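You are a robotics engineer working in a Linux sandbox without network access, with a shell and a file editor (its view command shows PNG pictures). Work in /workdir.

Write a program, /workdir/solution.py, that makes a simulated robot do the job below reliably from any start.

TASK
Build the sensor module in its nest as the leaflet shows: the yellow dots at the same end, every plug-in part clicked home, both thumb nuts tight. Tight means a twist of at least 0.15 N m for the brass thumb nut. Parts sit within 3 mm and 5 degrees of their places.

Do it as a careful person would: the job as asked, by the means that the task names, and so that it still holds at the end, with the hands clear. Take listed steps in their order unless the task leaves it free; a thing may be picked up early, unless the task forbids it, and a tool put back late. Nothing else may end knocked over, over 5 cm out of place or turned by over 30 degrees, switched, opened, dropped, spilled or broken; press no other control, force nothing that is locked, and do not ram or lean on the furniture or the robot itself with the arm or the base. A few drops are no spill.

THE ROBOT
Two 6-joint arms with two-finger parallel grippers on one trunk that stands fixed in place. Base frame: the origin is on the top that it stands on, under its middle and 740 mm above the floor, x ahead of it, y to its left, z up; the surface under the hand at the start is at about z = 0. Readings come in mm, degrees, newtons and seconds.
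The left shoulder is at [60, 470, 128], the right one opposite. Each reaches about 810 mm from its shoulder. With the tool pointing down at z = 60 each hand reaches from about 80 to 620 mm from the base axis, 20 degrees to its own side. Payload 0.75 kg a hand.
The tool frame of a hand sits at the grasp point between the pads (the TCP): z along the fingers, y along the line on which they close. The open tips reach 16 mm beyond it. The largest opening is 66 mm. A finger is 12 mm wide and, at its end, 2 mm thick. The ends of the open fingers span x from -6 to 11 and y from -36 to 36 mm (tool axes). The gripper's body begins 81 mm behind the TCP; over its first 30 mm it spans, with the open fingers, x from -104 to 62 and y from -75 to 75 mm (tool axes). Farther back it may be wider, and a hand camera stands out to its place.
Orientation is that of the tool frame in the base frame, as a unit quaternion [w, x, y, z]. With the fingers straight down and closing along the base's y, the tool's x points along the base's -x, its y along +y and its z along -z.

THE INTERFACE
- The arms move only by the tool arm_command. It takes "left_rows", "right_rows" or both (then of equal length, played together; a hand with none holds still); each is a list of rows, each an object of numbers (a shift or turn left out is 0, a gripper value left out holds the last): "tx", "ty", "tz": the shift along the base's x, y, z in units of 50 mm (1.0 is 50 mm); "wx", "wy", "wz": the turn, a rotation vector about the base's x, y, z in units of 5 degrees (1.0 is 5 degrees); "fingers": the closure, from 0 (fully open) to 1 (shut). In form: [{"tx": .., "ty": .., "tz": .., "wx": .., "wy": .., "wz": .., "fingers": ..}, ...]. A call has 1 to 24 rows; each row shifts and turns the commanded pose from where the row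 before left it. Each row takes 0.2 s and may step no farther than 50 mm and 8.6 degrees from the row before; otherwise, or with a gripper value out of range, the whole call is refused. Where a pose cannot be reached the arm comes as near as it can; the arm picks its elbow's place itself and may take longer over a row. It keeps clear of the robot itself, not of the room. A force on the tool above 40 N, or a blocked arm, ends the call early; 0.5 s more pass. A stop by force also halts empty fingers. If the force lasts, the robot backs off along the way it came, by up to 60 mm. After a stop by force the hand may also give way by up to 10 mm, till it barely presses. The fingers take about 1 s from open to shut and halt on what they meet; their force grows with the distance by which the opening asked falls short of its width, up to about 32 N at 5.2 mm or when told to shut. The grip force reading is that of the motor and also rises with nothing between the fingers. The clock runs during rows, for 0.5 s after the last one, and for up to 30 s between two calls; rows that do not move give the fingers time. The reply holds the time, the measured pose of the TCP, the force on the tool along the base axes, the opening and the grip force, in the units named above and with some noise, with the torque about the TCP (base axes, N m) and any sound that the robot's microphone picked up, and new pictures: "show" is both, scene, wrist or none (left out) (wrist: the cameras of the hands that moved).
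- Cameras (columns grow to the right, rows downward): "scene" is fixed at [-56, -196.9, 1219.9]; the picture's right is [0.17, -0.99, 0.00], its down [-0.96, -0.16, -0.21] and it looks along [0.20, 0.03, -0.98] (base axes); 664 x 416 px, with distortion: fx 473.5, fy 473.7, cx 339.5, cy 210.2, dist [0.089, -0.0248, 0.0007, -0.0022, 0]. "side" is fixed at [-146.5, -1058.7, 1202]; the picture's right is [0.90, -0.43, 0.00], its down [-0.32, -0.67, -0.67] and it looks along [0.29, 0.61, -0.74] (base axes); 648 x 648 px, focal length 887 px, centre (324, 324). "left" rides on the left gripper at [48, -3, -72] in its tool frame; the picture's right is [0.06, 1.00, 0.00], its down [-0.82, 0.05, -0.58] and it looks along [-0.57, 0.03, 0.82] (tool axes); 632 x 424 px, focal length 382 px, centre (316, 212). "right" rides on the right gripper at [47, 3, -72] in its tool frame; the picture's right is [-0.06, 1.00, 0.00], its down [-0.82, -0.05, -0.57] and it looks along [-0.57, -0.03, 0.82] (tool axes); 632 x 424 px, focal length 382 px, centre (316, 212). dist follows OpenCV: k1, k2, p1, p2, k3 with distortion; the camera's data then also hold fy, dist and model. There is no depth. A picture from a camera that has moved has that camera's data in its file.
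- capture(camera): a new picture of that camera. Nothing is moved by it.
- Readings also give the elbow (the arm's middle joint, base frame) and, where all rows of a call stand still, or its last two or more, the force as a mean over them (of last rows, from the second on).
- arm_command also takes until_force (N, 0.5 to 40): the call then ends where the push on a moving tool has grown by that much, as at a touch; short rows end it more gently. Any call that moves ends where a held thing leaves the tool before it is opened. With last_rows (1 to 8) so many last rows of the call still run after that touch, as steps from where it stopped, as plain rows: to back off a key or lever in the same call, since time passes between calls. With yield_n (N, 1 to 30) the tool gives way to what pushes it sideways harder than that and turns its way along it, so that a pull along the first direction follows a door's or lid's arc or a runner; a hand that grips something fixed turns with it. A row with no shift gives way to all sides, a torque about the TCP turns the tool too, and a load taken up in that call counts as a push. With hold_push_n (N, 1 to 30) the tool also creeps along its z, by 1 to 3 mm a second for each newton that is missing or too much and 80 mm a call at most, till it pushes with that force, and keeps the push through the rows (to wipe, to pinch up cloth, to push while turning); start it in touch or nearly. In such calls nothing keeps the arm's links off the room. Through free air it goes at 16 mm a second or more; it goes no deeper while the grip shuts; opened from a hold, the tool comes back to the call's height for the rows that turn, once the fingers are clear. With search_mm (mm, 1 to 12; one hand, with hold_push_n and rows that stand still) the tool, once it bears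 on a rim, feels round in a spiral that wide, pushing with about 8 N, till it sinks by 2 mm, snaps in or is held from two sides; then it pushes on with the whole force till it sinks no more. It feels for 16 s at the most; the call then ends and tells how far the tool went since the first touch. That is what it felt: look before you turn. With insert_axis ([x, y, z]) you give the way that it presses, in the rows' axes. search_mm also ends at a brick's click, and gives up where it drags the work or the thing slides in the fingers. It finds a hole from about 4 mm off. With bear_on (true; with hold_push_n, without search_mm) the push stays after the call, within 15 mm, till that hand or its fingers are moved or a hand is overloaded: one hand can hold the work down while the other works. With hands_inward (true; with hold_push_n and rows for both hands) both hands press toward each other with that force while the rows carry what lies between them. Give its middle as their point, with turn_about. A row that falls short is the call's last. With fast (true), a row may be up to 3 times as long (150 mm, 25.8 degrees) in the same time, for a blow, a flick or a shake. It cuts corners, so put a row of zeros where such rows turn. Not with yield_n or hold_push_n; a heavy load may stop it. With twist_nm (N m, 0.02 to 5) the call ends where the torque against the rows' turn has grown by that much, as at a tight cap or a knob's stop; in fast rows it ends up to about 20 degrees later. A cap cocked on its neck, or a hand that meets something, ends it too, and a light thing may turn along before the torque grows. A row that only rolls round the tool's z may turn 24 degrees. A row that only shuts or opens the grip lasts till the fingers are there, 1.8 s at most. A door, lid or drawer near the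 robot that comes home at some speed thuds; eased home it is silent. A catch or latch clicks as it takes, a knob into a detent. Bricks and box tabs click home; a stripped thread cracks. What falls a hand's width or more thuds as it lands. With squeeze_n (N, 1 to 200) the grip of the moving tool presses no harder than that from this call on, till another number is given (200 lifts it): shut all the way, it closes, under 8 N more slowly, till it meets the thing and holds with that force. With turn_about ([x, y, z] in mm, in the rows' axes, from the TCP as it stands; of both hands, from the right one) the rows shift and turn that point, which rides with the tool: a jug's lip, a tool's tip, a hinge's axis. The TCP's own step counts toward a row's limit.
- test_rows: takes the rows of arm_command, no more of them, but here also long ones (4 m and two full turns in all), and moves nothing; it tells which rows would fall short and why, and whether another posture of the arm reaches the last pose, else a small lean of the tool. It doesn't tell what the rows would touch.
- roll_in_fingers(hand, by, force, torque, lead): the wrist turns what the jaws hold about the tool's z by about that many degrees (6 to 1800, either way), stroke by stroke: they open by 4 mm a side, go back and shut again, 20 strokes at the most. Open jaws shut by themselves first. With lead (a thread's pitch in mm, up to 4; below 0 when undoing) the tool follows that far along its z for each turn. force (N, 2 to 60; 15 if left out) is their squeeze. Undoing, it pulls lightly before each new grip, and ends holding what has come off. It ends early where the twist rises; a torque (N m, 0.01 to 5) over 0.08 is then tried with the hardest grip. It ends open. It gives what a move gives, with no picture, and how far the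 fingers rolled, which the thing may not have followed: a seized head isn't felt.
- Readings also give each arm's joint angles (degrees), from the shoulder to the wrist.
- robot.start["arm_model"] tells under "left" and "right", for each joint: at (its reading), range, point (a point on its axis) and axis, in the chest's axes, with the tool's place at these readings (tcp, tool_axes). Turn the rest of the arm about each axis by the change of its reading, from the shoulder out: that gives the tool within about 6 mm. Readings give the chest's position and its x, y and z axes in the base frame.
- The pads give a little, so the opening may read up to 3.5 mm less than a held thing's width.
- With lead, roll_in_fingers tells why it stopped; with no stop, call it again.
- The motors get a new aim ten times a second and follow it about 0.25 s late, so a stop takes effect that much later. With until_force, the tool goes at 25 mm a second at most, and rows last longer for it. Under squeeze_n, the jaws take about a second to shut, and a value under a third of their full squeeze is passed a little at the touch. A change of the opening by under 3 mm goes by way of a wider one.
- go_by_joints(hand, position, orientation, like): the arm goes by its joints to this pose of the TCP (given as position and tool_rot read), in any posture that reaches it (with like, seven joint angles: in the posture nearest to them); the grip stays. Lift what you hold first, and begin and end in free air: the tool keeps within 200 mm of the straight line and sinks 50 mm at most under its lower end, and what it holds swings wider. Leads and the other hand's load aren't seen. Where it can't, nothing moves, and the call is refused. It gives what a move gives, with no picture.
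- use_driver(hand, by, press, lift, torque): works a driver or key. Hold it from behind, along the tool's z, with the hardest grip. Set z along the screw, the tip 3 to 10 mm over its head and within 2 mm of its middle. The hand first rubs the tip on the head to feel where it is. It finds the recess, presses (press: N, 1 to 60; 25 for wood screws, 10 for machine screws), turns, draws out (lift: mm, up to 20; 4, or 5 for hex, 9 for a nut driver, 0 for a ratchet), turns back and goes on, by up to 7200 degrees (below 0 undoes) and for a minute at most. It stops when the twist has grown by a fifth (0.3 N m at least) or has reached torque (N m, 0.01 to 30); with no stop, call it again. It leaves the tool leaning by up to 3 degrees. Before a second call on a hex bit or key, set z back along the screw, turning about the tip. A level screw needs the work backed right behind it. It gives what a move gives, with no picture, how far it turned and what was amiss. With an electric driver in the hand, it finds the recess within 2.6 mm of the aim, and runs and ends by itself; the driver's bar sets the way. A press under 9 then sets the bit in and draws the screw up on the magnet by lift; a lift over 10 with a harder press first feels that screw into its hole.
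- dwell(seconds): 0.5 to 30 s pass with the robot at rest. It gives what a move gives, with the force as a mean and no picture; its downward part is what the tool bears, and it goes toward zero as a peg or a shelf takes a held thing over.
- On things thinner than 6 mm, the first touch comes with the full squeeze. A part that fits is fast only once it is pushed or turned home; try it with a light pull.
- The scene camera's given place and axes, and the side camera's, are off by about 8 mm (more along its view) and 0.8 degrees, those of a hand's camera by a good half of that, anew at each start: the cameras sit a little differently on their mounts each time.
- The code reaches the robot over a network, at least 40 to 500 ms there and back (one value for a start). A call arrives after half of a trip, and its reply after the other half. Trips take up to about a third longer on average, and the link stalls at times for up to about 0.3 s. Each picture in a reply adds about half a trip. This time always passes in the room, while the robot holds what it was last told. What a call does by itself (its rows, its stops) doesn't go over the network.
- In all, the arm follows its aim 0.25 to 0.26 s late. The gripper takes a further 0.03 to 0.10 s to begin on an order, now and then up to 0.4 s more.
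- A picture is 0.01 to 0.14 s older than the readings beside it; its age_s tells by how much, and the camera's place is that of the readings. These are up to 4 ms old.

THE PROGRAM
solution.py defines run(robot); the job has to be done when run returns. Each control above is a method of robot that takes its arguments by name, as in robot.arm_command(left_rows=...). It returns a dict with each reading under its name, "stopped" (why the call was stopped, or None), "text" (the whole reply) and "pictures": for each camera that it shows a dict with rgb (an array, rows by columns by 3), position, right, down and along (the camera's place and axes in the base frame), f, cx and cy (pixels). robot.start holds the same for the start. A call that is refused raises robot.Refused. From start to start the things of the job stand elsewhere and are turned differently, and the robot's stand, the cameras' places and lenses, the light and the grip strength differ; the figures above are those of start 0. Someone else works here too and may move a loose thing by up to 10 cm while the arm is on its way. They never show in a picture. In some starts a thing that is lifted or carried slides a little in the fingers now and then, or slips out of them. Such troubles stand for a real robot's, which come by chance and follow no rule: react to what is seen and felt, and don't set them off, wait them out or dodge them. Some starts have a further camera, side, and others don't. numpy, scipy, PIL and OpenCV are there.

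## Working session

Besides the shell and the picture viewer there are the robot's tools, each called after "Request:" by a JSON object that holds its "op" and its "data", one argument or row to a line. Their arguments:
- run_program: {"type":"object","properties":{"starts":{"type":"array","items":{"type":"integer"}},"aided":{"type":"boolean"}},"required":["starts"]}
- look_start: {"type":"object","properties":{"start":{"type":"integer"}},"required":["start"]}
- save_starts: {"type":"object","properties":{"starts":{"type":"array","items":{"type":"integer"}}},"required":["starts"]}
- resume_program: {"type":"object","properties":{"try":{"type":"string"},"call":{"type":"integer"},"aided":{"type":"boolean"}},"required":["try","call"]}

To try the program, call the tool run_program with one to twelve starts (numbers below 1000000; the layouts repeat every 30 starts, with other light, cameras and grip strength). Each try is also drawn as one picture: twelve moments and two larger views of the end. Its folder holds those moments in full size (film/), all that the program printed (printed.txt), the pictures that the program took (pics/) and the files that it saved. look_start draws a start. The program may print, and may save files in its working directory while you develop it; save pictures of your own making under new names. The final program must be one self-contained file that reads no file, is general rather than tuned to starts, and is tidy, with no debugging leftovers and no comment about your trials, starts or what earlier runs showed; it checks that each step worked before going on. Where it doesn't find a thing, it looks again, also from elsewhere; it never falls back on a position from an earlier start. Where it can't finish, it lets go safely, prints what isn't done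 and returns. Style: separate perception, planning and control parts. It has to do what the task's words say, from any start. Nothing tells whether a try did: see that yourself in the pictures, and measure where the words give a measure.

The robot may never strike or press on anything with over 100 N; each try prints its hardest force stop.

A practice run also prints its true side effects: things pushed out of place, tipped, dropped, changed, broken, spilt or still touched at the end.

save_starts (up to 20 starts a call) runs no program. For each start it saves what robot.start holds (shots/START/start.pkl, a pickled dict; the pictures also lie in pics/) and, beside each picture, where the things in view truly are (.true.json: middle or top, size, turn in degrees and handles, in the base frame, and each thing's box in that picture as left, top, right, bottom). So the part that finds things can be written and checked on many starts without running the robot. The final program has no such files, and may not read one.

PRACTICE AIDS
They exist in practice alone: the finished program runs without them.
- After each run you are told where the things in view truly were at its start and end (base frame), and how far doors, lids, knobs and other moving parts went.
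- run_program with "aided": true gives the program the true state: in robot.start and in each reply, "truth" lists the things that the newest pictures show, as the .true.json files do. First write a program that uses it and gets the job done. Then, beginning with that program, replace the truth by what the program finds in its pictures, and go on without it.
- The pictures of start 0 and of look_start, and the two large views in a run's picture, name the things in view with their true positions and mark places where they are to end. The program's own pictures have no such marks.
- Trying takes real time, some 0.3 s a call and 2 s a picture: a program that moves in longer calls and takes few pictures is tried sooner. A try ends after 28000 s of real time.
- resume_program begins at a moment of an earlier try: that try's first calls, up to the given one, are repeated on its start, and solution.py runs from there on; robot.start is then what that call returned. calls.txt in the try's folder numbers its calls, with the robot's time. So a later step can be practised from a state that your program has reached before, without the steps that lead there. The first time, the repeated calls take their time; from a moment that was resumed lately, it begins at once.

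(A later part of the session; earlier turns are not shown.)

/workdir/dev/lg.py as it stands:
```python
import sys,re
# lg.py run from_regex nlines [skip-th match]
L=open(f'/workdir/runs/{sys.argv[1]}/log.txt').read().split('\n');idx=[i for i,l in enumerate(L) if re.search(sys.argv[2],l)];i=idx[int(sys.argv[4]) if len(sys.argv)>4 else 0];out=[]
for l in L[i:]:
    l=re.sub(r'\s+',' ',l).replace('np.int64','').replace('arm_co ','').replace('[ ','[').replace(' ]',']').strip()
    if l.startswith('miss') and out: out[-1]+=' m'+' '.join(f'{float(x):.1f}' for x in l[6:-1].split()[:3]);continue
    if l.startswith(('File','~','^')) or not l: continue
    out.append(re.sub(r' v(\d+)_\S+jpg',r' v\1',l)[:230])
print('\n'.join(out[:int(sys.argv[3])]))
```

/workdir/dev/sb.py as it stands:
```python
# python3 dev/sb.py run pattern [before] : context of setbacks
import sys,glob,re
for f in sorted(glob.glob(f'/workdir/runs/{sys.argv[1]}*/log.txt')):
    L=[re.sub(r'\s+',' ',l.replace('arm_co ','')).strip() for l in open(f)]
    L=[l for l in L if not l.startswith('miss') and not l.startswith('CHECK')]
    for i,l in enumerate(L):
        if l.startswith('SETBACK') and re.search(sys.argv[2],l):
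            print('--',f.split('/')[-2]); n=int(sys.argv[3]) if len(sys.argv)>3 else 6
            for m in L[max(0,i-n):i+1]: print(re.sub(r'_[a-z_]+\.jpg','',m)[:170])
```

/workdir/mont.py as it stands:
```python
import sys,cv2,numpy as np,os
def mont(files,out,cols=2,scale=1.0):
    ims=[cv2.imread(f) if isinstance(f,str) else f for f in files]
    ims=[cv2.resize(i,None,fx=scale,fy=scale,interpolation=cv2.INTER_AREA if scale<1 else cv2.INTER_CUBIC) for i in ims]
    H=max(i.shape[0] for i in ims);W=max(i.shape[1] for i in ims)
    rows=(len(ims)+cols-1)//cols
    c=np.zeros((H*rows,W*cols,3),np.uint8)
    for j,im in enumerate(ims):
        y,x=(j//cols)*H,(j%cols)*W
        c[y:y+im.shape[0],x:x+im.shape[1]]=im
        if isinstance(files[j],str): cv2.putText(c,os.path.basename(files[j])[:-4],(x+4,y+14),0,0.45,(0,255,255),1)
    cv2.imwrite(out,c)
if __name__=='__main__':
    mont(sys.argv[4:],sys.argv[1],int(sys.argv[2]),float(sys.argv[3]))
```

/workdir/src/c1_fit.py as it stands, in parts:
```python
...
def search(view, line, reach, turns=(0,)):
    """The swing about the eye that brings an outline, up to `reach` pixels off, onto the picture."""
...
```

View /tmp/m.png

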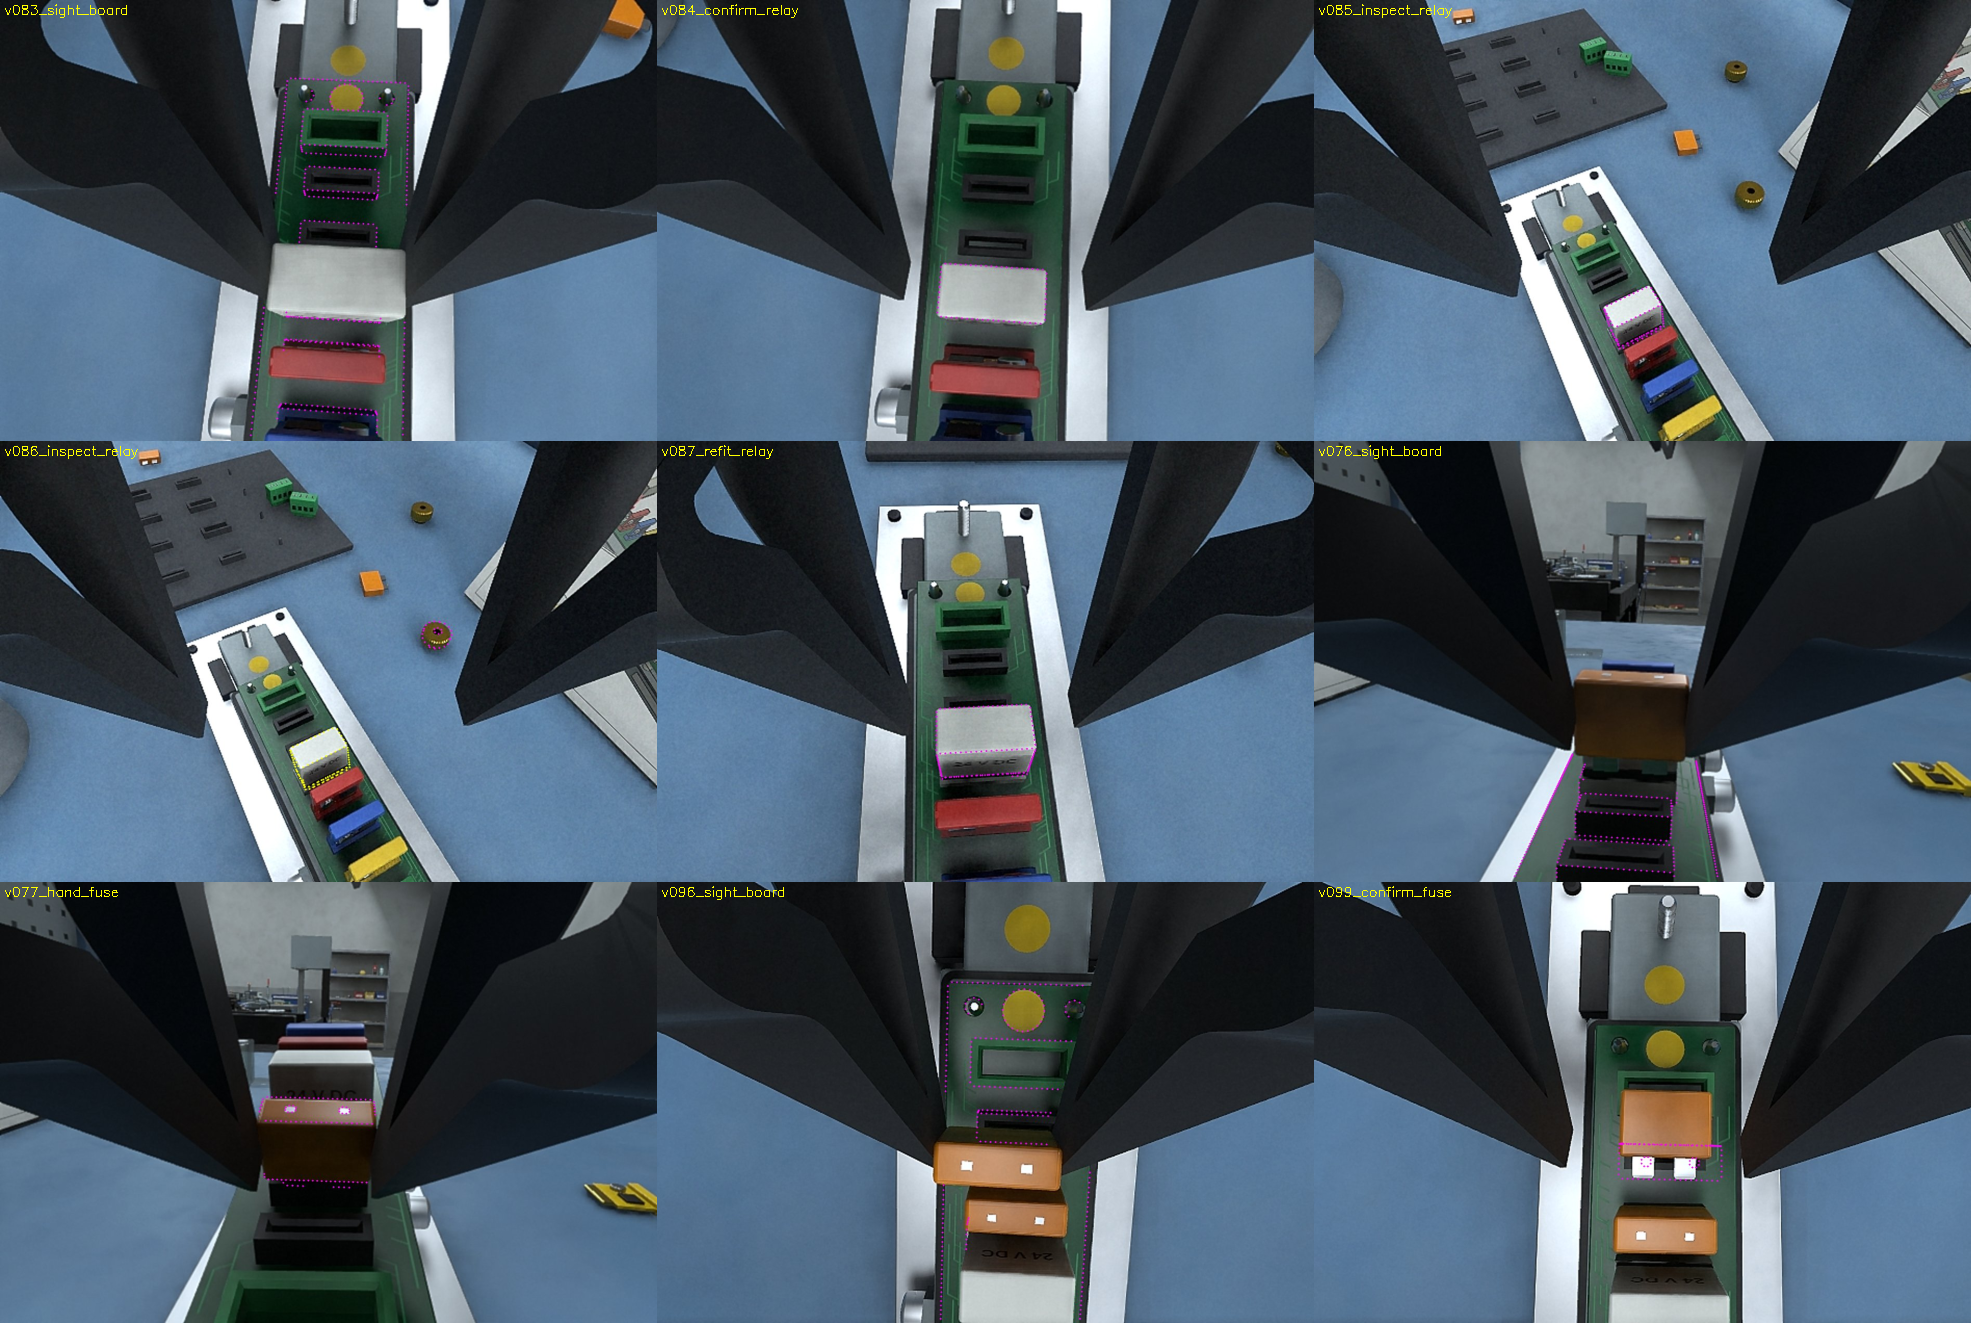

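```bash
cd /workdir; cat > dev/ins.py <<'E'
# table of insertions
import sys,glob,re
rows=[]
for f in sorted(glob.glob(f'/workdir/runs/{sys.argv[1]}*/log.txt')):
    L=[re.sub(r'\s+',' ',l).strip() for l in open(f)];cur=None;run=f.split('/')[-2].split('start')[1]
    for i,l in enumerate(L):
        if l.startswith('====='): kind=' '.join(l.split()[1:3]) if 'card' in l else l.split()[1];moves=0
        if l.startswith('plan'):
            moves+=1;cur=None
            if 'final' in l: w=l.split();cur=dict(kind=kind,run=run,arm=w[1][0],ang=w[3],tilt=re.search(r'tilt(\S+)',l)[1],moves=moves,ev=[]);rows.append(cur)
        if cur:
            if l.startswith('fit sight'): cur['ev'].append('s'+re.search(r'sup0?(\S+)',l)[1])
            if l.startswith('#') and ' r20 ' in l and cur['ev']: cur['ev'].append('rub')
            if l.startswith('ENTER'): cur['ev'].append(('+' if 'True' in l else '-')+re.sub(r'\[ ','[',l[l.index('['):]))
            if 'heard' in l: cur['ev'].append(l.split('heard:')[1].strip()[:8].upper())
            if l.startswith('fit confirm'): cur['ev'].append('c'+re.search(r'sup0?(\S+)',l)[1]+(' T'+L[i+1].split('tilt ')[1].split()[0] if 'tilt ' in L[i+1] else ''));cur=None
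            elif l.startswith('SETBACK'): cur['ev'].append('!'+l[8:][-22:]);cur=None
for r in sorted(rows,key=lambda r:r['kind'].split()[-1]):
    if len(sys.argv)<3 or re.search(sys.argv[2],r['kind']): print(r['kind'][:4],r['run'],r['arm'],r['ang'],'t'+r['tilt'],'m%d'%r['moves'],' '.join(r['ev'])[:170])
E
python3 dev/ins.py 024 'fuse|relay|plug|board|cover|nut'; python3 dev/ins.py 024 'card' | grep -v '!'; python3 dev/ins.py 024 'spacer' | grep -E 'rub|!'
```

```text
boar 0 r -20 t20,20 m1 s.59 rub +[0.4 -0.5 0.3] c.44 T0
boar 1 r -10 t10,10 m1 !s now the measured one
boar 1 r -10 t10,10 m2 s.65 +[-0.2 -0.2 0.8] c.53 T0
boar 3 r 10 t10,10 m1 s.00 !f the board isn't seen
boar 3 r 0 t0,0 m3 s.28 rub -[2. 4.1 8.2] +[0.2 -0. 1.1] c.62 T0
boar 4 r 10 t8,10 m1 s.00 !f the board isn't seen
boar 4 l 0 t1,0 m3 s.72 +[-0.2 -0.6 1. ] c.61 T0
boar 5 l 0 t0,0 m2 s.69 +[0.5 -0.6 1.8] c.58 T0
boar 6 l 0 t0,0 m2 s.72 +[0.5 0. 1.1] c.60 T0
boar 7 r 20 t20,20 m1 s.19 !f the board isn't seen
boar 7 l 0 t1,0 m3 s.72 +[-0.3 -0.4 1.7] c.65 T0
boar 8 l 0 t0,0 m2 s.69 +[-0.2 -0.6 1.2] c.61 T0
cove 0 r 0 t0,0 m1 s.58 +[0.3 0.1 11.2] c.62 T0
cove 3 r 0 t0,0 m1 s.55 rub +[0.1 0.1 8.3] c.65 T0
cove 4 r -10 t10,10 m1 s.50 +[0.3 0.8 8.7] c.64 T0
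cove 6 r 0 t0,0 m1 s.58 +[0.6 0.6 10.7] c.42 T0
cove 7 r -20 t20,20 m1 s.57 +[1. -0.3 5.9] c.50 T0
cove 8 r 0 t0,0 m1 s.62 +[1. -0.8 11. ] c.42 T0
fuse 0 l 42 t48,42 m2 s.48 rub +[2.2 -1. 2.9] SNAP c.46 T0
fuse 0 l -48 t42,48 m2 s.28 rub +[1.1 -2.6 4.1] SNAP c.43 T0
fuse 1 l 42 t48,42 m1 s.00 !of the fuse isn't seen
fuse 1 l 42 t48,42 m3 s.00 !of the fuse isn't seen
fuse 1 l 42 t48,42 m6 s.00 !of the fuse isn't seen
fuse 1 l 42 t48,42 m1 s.00 !of the fuse isn't seen
fuse 3 l 48 t42,48 m1 s.55 +[0.4 -1.1 2.9] SNAP c.40 T0
fuse 3 l 42 t48,42 m2 s.50 +[-0.7 -0.5 2.2] SNAP c.48 T3
fuse 4 l 48 t42,48 m1 s.58 rub +[-1.4 0. 2.8] SNAP c.55 T1
fuse 4 l 42 t48,42 m1 s.55 +[0.8 -1. 3.1] SNAP c.59 T1
fuse 5 l -48 t42,48 m1 s.32 rub +[2.4 -2. 3.7] rub +[5.4 -1.5 3.6] !s now the measured one
fuse 6 l 42 t48,42 m2 s.56 +[0.1 -0.3 3.2] SNAP c.56 T1
fuse 6 l 42 t48,42 m2 s.56 rub +[-0.7 -0.6 3.2] SNAP c.57 T1
fuse 7 l 42 t48,42 m2 s.48 +[-0.4 -0.1 3.1] SNAP c.53 T1
fuse 7 l 42 t48,42 m2 s.55 +[0.5 -0.3 1.1] rub +[-3. -2.2 0.3] +[0.3 -1.8 0.1] c.04 T90
fuse 8 l 48 t42,48 m1 s.56 rub +[0.2 -2. 2.8] SNAP c.50 T1
fuse 8 l -48 t42,48 m1 s.26 rub +[-0.2 -1.6 2.9] SNAP c.46 T0
nut 0 l 0 t0,0 m1 s.36 +[0.7 -0.7 0.4] c.69 T0
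nut 0 r 0 t0,0 m2 s.31 rub +[1.1 2.8 1. ] c.70 T0
nut 3 l 0 t0,0 m1 s.54 +[0.2 0. 0.9] c.63 T0
nut 3 r -20 t20,20 m1 s.17 ! of the nut isn't seen
nut 3 r 0 t0,0 m3 s.43 +[0.2 -0.6 0.4] c.68 T0
nut 4 l 0 t0,0 m1 s.39 +[-0.4 -0.1 0.9] c.67 T0
nut 4 l 20 t20,20 m1 s.44 +[-0.1 -1. 2.2] c.87 T0
nut 6 l 0 t0,0 m1 s.51 +[0.2 0.1 1.3] c.66 T0
nut 6 l 20 t21,20 m1 s.27 +[0.6 0.3 2.6] rub -[0.7 -3.9 8. ] rub -[2. -8.1 7.5] rub !s now the measured one
nut 6 r 0 t0,0 m3 s.40 +[0.2 1.3 0.9] c.64 T0
nut 7 l 0 t0,0 m1 s.50 rub +[0.8 -2.5 3. ] c.66 T0
nut 7 l 0 t0,0 m2 s.37 +[0.2 0.2 1.6] c.66 T0
nut 8 l 10 t10,10 m1 s.39 rub -[-1.1 0. 5. ] rub -[-1.3 1.2 5.8] rub -[-1.8 -1.6 6.2] rub -[-1.6 2.3 6.7] rub -[-0.7 0.5 7.2] rub -[-3.8 1.9 7.7] +[0.1 -0.9 3.7] rub -[-1.4 6. 7.3] !the nut d
nut 8 l 0 t0,0 m3 s.47 !too far in the fingers
nut 8 l 0 t0,0 m5 !the nut has slipped
nut 8 r 0 t0,0 m2 s.34 +[-0.1 0.5 0.6] c.67 T0
plug 0 r 10 t10,10 m2 s.41 rub +[-0.7 0.7 3.5] SNAP c.44 T1
plug 0 l 30 t30,30 m1 s.62 rub SNAP +[1.6 -2.2 2.2] c.58 T0
plug 3 l 10 t10,10 m1 s.32 rub +[-0.1 -1.4 2. ] SNAP c.42 T1
plug 3 r 10 t10,10 m3 s.50 rub +[0.6 -0.4 3.3] SNAP c.42 T0
plug 4 l 20 t20,20 m1 s.41 rub +[1.2 -1.7 2.1] SNAP c.69 T1
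plug 4 l 10 t10,10 m1 s.45 +[-0. 0.7 1.7] SNAP c.37 T0
plug 5 l 0 t0,0 m1 s.14 !of the plug isn't seen
plug 5 l 0 t0,0 m3 s.15 !of the plug isn't seen
plug 6 l 0 t0,0 m1 s.58 rub +[0.9 -0.3 3.4] SNAP c.58 T0
plug 6 r 0 t0,0 m2 s.57 rub +[1.2 -0.1 2.3] SNAP c.47 T1
plug 7 l 0 t0,0 m1 s.45 rub -[1.2 -3.7 11.8] rub +[1.6 3.6 3.1] rub +[4.9 -3.2 4.1] rub +[0.4 -1.3 2.4] SNAP c.64 T3
plug 7 l 0 t0,0 m1 s.69 rub +[1.4 -1.7 1.9] SNAP c.55 T0
plug 8 l 10 t10,10 m1 s.33 rub +[0.8 -1.8 1.7] SNAP c.48 T1
plug 8 l -10 t10,10 m1 s.64 SNAP +[-0.3 0.6 -0.7] c.73 T0
rela 0 r 0 t0,0 m1 s.41 rub +[-0.4 0.9 2.7] SNAP c.51 T1
rela 1 l 20 t20,20 m1 s.49 +[0.6 0.2 1.4] SNAP c.23 T7
rela 1 r 0 t10,0 m2 s.16 !f the relay isn't seen
rela 1 r 0 t0,0 m4 s.18 !f the relay isn't seen
rela 3 l 10 t11,10 m1 s.49 +[0.3 -0.1 3.2] SNAP c.65 T1
rela 4 l 0 t0,0 m1 s.51 rub +[0.7 -0.4 1.7] SNAP c.70 T1
rela 5 l 0 t0,0 m2 s.50 +[-0.7 0.1 2.2] SNAP c.67 T2
rela 6 l 0 t0,0 m2 s.56 +[0.1 0.1 2.2] SNAP c.71 T1
rela 7 l 0 t0,0 m1 s.54 +[0.6 0.2 2.9] SNAP c.72 T1
rela 8 l -10 t10,10 m1 s.57 rub +[1.2 -1.4 2.6] SNAP c.77 T2
red  0 l -20 t20,20 m1 s.52 rub +[1.2 -1.4 1.8] SNAP c.44 T0
red  1 r -10 t10,10 m1 s.63 rub +[-0.4 -0.6 3. ] SNAP c.55 T0
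blue 1 r 0 t0,0 m2 s.65 +[0.5 0.5 2.3] SNAP c.58 T1
yell 1 r -10 t10,10 m7 s.66 rub -[1.8 1.4 4.8] +[0.5 -0.6 2.5] SNAP c.48 T1
red  3 l -10 t10,10 m1 s.47 +[0.2 0.1 3. ] SNAP c.46 T1
yell 3 l -20 t20,20 m1 s.42 rub +[0.4 -1.5 1.9] SNAP c.51 T1
red  4 l 0 t0,0 m1 s.59 rub SNAP +[1.5 -0.7 0.1] c.58 T1
blue 4 l 0 t0,0 m1 s.47 +[0.3 0.6 -0.6] SNAP c.61 T2
red  5 l 0 t0,0 m1 s.54 rub SNAP +[0.4 -0.4 -1.3] c.55 T1
blue 5 l 0 t0,0 m1 s.55 +[0.2 0.2 2.4] SNAP c.56 T1
blue 6 l 10 t10,10 m1 s.53 rub +[-0.4 0. 1.3] SNAP c.61 T0
yell 6 l -10 t10,10 m1 s.58 +[-0.4 -0. 3.2] SNAP c.44 T1
red  7 l 10 t10,10 m1 s.52 +[0.2 0.2 2.1] SNAP c.57 T0
blue 7 l 0 t0,0 m1 s.55 +[0.2 0.3 1. ] SNAP c.57 T0
yell 7 r -10 t10,10 m7 s.42 +[0. 0.2 1.3] SNAP c.45 T1
red  8 l 0 t0,0 m9 s.60 rub +[0.5 -1.9 -0.2] SNAP c.58 T1
blue 8 l 0 t0,0 m3 s.61 +[-0.7 -0.2 1.6] SNAP c.55 T1
yell 8 l 10 t10,10 m1 s.41 rub +[0.7 -0.8 3.4] SNAP c.45 T0
spac 4 l -20 t20,20 m1 !sn't where it was seen
spac 4 r -20 t20,20 m2 s.61 !too far in the fingers
spac 5 l 20 t20,20 m1 !sn't where it was seen
spac 6 l 10 t10,10 m1 !sn't where it was seen
spac 6 l -10 t10,10 m1 s.66 rub -[-1.5 -4.8 21.7] +[0.4 0. 14.7] c.33 T0
spac 7 l 20 t20,20 m1 s.74 rub +[0.1 -0.5 9. ] c.70 T0
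```

```bash
cd /workdir; python3 dev/lg.py 024_start0 '===== blue' 100 | sed -n '53,78p' | cut -c1-150;  python3 dev/sb.py 024_start4 "closed to 0" 12 | head -14; python3 mont.py /tmp/m.png 3 0.5 runs/024_start0/v05[5-9]*.jpg runs/024_start0/v060*.jpg runs/024_start4/v06[6-7]*.jpg runs/024_start4/v070*.jpg
```

```text
#185 t429.7 l r15 [137.9 5.7 33.1] w 42.2 F [2. -4. 6.]
fit refit blue card sup0.52 n163 [0. -2.1 0.2 0.5 0.1 -0.4] v055
#186 t431.2 l r2 [138.1 5.1 25.9] w 42.2 F [-5. 14. 3.] m-0.1 0.6 -0.0
#187 t432.4 l r2 [137.6 4.7 12.6] w 41.9 F [-2. 9. 7.] m-0.4 0.1 0.6
#188 t433.8 l r1 [138.3 3.8 12.4] w 27.0 F [-4. 8. 3.]
#189 t435.6 l r5 [138.4 5. 40.6] w 27.0 F [-2. 2. -9.]
fit hand blue card sup0.60 n94 [-0.4 0. -0.2 -0. 0.2 0.1] v056
TRUE [137.0, -5.0, 32.0] tilt 90 yaw 128.0 [28.0, 36.0]
#190 t441.5 l r24 [142.5 7.8 123.5] w 27.0 F [-1. 3. -10.]
#191 t443.3 l r5 [142.1 8.4 44.] w 27.0 F [2. -2. 6.]
fit hand blue card sup0.59 n94 [0.2 0. -0.1 0. 0.3 -0.] v057
TRUE [138.0, -5.0, 38.0] tilt 0 yaw -121.0 [23.0, 54.0]
#192 t444.8 l r2 [141.3 8. 26.1] w 27.0 F [4. -3. 6.] m0.7 -0.7 1.1
#193 t446.0 l r2 [140.2 8.1 25.1] w 27.0 F [6. -10. -6.] m-0.4 -0.6 0.1
#194 t447.2 l r2 [140.2 8.2 21.2] w 27.0 F [-0. -1. 6.] m-0.3 -0.5 1.7
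#195 t448.8 l r1 [139.8 8.5 21.2] w 42.2 F [-2. 3. -1.]
#196 t450.8 l r6 [140.7 8.2 47.8] w 42.2 F [-3. 2. -9.]
plan right 0 0 final cost0.0+0.4 open42,42 tilt0,0 cpu0.0
#197 t455.8 l r19 [280.5 578.7 298.2] w 42.2 F [-0. -1. -10.]
#198 t461.6 r r24 [304. -127.8 177.] w 41.5 F [-9. -13. -4.]
#199 t464.8 r r12 [133.1 -6.6 57.] w 41.5 F [1. 4. 6.]
fit refit blue card sup0.25 n125 [0.6 -2.9 0.1 0.5 -0.2 -7.] v058
SETBACK the blue card isn't where it was seen
#200 t466.2 r r1 [133. -6.6 56.2] w 49.3 F [1. 5. 6.]
#201 t468.2 r r6 [152.5 21.9 148.8] w 66.0 F [-4. -22. -7.]
inspected blue card ('[134.7 -10.1 3.3] tilt90.0 yaw136.1', 0.26) was [136. -8. 16.] v059
-- 024_start4
#221 t474.9 l r5 [90. 95.9 52.5] w 42.1 F [ 2. 1. -10.]
plan right 0 0 final cost0.0+0.4 open42,42 tilt0,0 cpu0.0
#222 t480.6 l r24 [349.4 442.9 226.1] w 42.1 F [ 1. 0. -8.]
#223 t483.3 l r10 [279. 574.3 299.9] w 42.1 F [ 0. 0. -8.]
#224 t488.8 r r24 [108. 77.4 123.2] w 41.6 F [ -3. -29. -6.]
#225 t490.2 r r4 [107.1 80.1 59.5] w 41.6 F [1. 5. 6.]
fit refit yellow card sup0.39 n166 [-6.5 -1.2 1. 3.5 -2.4 -0.7] v070
#226 t491.4 r r2 [101. 77.9 52.9] w 41.6 F [ 3. 30. -0.]
#227 t492.5 r r2 [101.8 77.5 53. ] w 41.6 F [ 2. 30. -1.]
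#228 t493.5 r r2 [101.5 77.3 37.9] w 41.6 F [0. 5. 6.]
#229 t494.5 r r2 [101.9 76.9 35.6] w 41.6 F [ -2. -24. -1.]
#230 t496.0 r r1 [102.1 77.3 35.3] w 0.0 F [-1. 1. 3.]
SETBACK the fingers closed to 0 mm on the yellow card
```

View /tmp/m.png

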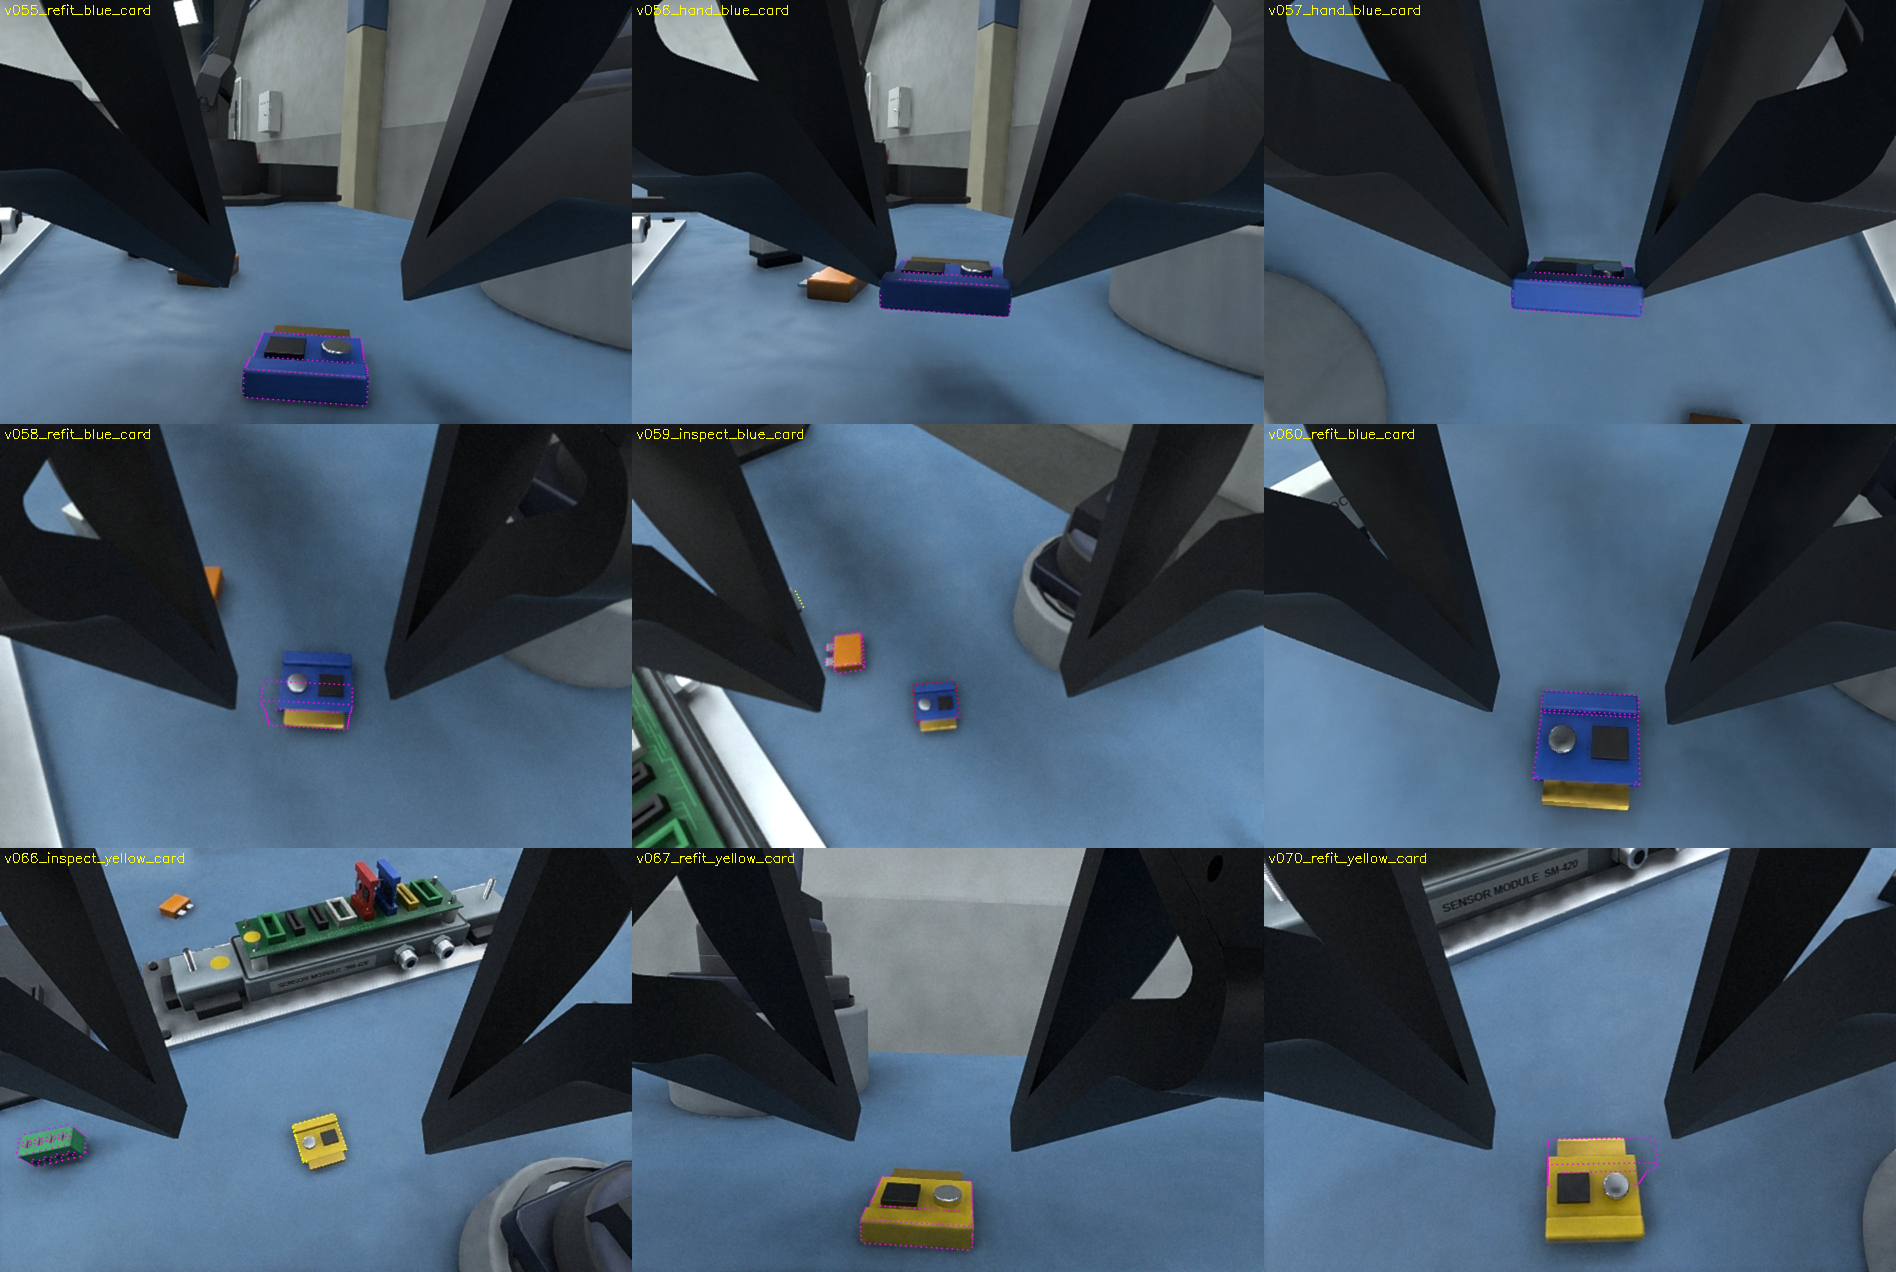

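```bash
cd /workdir; python3 dev/lg.py 024_start8 '===== nut' 52 | grep -v -E "^#(4[0-9][0-9]|5[0-9][0-9]) .* r2 " | cut -c1-130 | head -30; python3 dev/sb.py 024_start6 "40 N" 30 | cut -c1-120; python3 mont.py /tmp/m.png 3 0.5 $(ls runs/024_start3/v0*sight_housing.jpg | sed -n 5,6p) $(ls runs/024_start7/v0*sight_housing.jpg | sed -n 5p) runs/024_start8/v12[245]*.jpg runs/024_start6/v13[56]*.jpg $(ls runs/024_start3/v*sight_module.jpg | sed -n 3p)
```

```text
===== nut t796 cpu51 real1080 rss358
#411 t801.1 r r21 [279.1 -577.2 299.9] w 65.9 F [12. -5. 8.]
#412 t802.7 l r5 [231.7 495.3 153.5] w 65.9 F [10. 2. 5.]
inspected nut ('[264.7 505.5 -0.1] tilt0.1 yaw0.0', 0.16) was [266. 506. 8.] v120
TRUE [270.0, 501.0, 8.0] tilt 0 yaw -119.0 [0.0, 16.0]
plan left 0 10 final cost1.1+0.6 open38,38 tilt10,10 cpu0.1
#413 t805.1 l r6 [273.3 501.8 43.9] w 37.9 F [2. 0. 7.]
fit refit nut sup0.70 n120 [1.1 -0.3 -0.8 -0. 0.3 0.] v121
#418 t810.3 l r1 [275.2 501.3 22.3] w 22.4 F [-8. -0. 0.]
#419 t811.9 l r5 [273. 499.9 50.7] w 22.4 F [-0. -3. -11.]
fit hand nut sup0.66 n105 [-1.9 -0. 2.5 0.1 -10.6 0.1] v122
TRUE [267.0, 501.0, 37.0] tilt 0 yaw -119.0 [29.0, 45.0]
#420 t816.5 l r19 [263.1 125.4 108.] w 22.4 F [2. -3. 6.]
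fit hand nut sup0.76 n101 [-0.1 0. 0.3 -0. 0. -0.] v123
TRUE [269.0, 135.0, 94.0] tilt 11 yaw 137.0 [83.0, 105.0]
fit sight module sup0.39 n120 [-0.9 1.8 -0.7 -0. -0.1 -0.1] v124
#424 t821.0 l r4 [263. 126.4 69.1] w 22.6 F [4. -11. 21.] m-0.3 1.0 5.9
#425 t825.6 l r20 [262.2 125.4 68.2] w 22.4 F [5. -12. 18.] m-1.1 0.0 5.0
ENTER (0, 0) False [-1.1 0. 5.]
#426 t827.4 l r6 [259.7 128.7 78.9] w 22.4 F [-1. 2. -9.]
fit hand nut sup0.66 n102 [0.7 -0. -0.6 0. -0.1 0.] v125
TRUE [266.0, 138.0, 66.0] tilt 6 yaw 136.0 [56.0, 76.0]
#430 t831.8 l r4 [262.5 126.5 68.3] w 22.6 F [3. -8. 21.] m-0.8 1.5 6.1
#431 t836.4 l r20 [262. 126.2 68.1] w 22.6 F [5. -11. 20.] m-1.3 1.2 5.8
ENTER (0, 0) False [-1.3 1.2 5.8]
#432 t838.2 l r6 [260.2 129.2 78.1] w 22.4 F [0. 1. -9.]
fit hand nut sup0.57 n100 [0.6 -0.1 -0.7 0. -0. 0.] v126
TRUE [266.0, 138.0, 65.0] tilt 4 yaw 136.0 [56.0, 74.0]
#436 t842.7 l r4 [262.7 124.6 67.9] w 22.4 F [0. -3. 19.] m-0.6 -0.1 6.5
#437 t847.3 l r20 [261.6 123.1 67.7] w 22.4 F [2. -6. 16.] m-1.8 -1.6 6.2
-- 024_start6
#498 t1053.3 l r3 [ 269.3 -128.9 58.3] w 22.4 F [-3. 9. 10.]
#499 t1054.5 l r3 [ 269.3 -128.8 58.2] w 22.4 F [ 10. -21. 17.]
#500 t1055.8 l r3 [ 269.2 -128.8 58.2] w 22.4 F [ 11. -22. 17.]
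#501 t1057.0 l r3 [ 269.3 -129. 58.1] w 22.4 F [ 7. -18. 17.]
#502 t1059.2 l r8 [ 269.4 -128.7 69.2] w 22.4 F [-1. -1. -8.]
fit hand nut sup0.85 n74 [-0. -0. -0.1 -0. -0. -0. ] v136
TRUE [270.0, -133.0, 61.0] tilt 3 yaw -13.0 [52.0, 69.0]
#503 t1060.4 l r2 [ 269.8 -128.5 66. ] w 22.4 F [ 12. -29. 1.]
#504 t1061.4 l r2 [ 269.1 -129. 62.2] w 22.4 F [-11. 30. -3.]
#505 t1062.4 l r2 [ 267.8 -129.8 67.7] w 22.4 F [ -1. 4. -10.]
#506 t1063.8 l r4 [ 268.8 -131.3 63.4] w 22.4 F [ 7. -20. 15.]
#507 t1068.5 l r20 [ 269.4 -133.2 63.3] w 22.4 F [ 4. -7. 9.]
ENTER (0, 0) False [ 0.7 -3.9 8. ]
#508 t1069.9 l r4 [ 268.4 -132.3 69.1] w 22.4 F [-11. 32. -5.]
fit hand nut sup0.85 n74 [ 0. 0. -0.1 -0. 0. -0. ] v137
TRUE [268.0, -137.0, 60.0] tilt 3 yaw -13.0 [52.0, 69.0]
#509 t1071.0 l r2 [ 268.7 -130.3 63.7] w 22.4 F [ 13. -34. 1.]
#510 t1072.1 l r2 [ 268.7 -130.2 63.4] w 22.4 F [-12. 29. -3.]
#511 t1073.1 l r2 [ 268.1 -130.2 65.8] w 22.4 F [-7. 18. -6.]
#512 t1074.5 l r4 [ 269.3 -133.2 63.4] w 22.4 F [ 8. -19. 15.]
#513 t1079.2 l r20 [ 270.7 -137.5 62.8] w 22.3 F [ 6. -11. 10.]
ENTER (1.5, 0) False [ 2. -8.1 7.5]
#514 t1080.6 l r4 [ 270.9 -138.3 68.9] w 22.3 F [-4. 10. 2.]
fit hand nut sup0.86 n75 [ 0.1 0. -0.1 -0. -0.1 -0. ] v138
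TRUE [271.0, -142.0, 60.0] tilt 6 yaw -14.0 [51.0, 70.0]
#515 t1081.8 l r2 [ 267.6 -128.6 64.6] w 22.3 F [ 12. -35. -0.]
#516 t1082.8 l r2 [ 268.1 -126.5 64.6] w 22.3 F [ 6. -16. -4.]
#517 t1083.8 l r2 [ 268.8 -126.6 63.9] w 22.3 F [-6. 9. -0.]
#518 t1085.2 l r4 [ 268.5 -128.8 59.2] w 22.3 F [ 2. -7. 9.]
#519 t1088.5 l r20 [ 268.9 -127.1 60.3] w 22.3 F [-4. 11. -4.] stopped in row 13 (left hand): the force on the tool pass
SETBACK the left arm stopped: stopped in row 13 (left hand): the force on the tool passed its limit at 40 N (the reading
```

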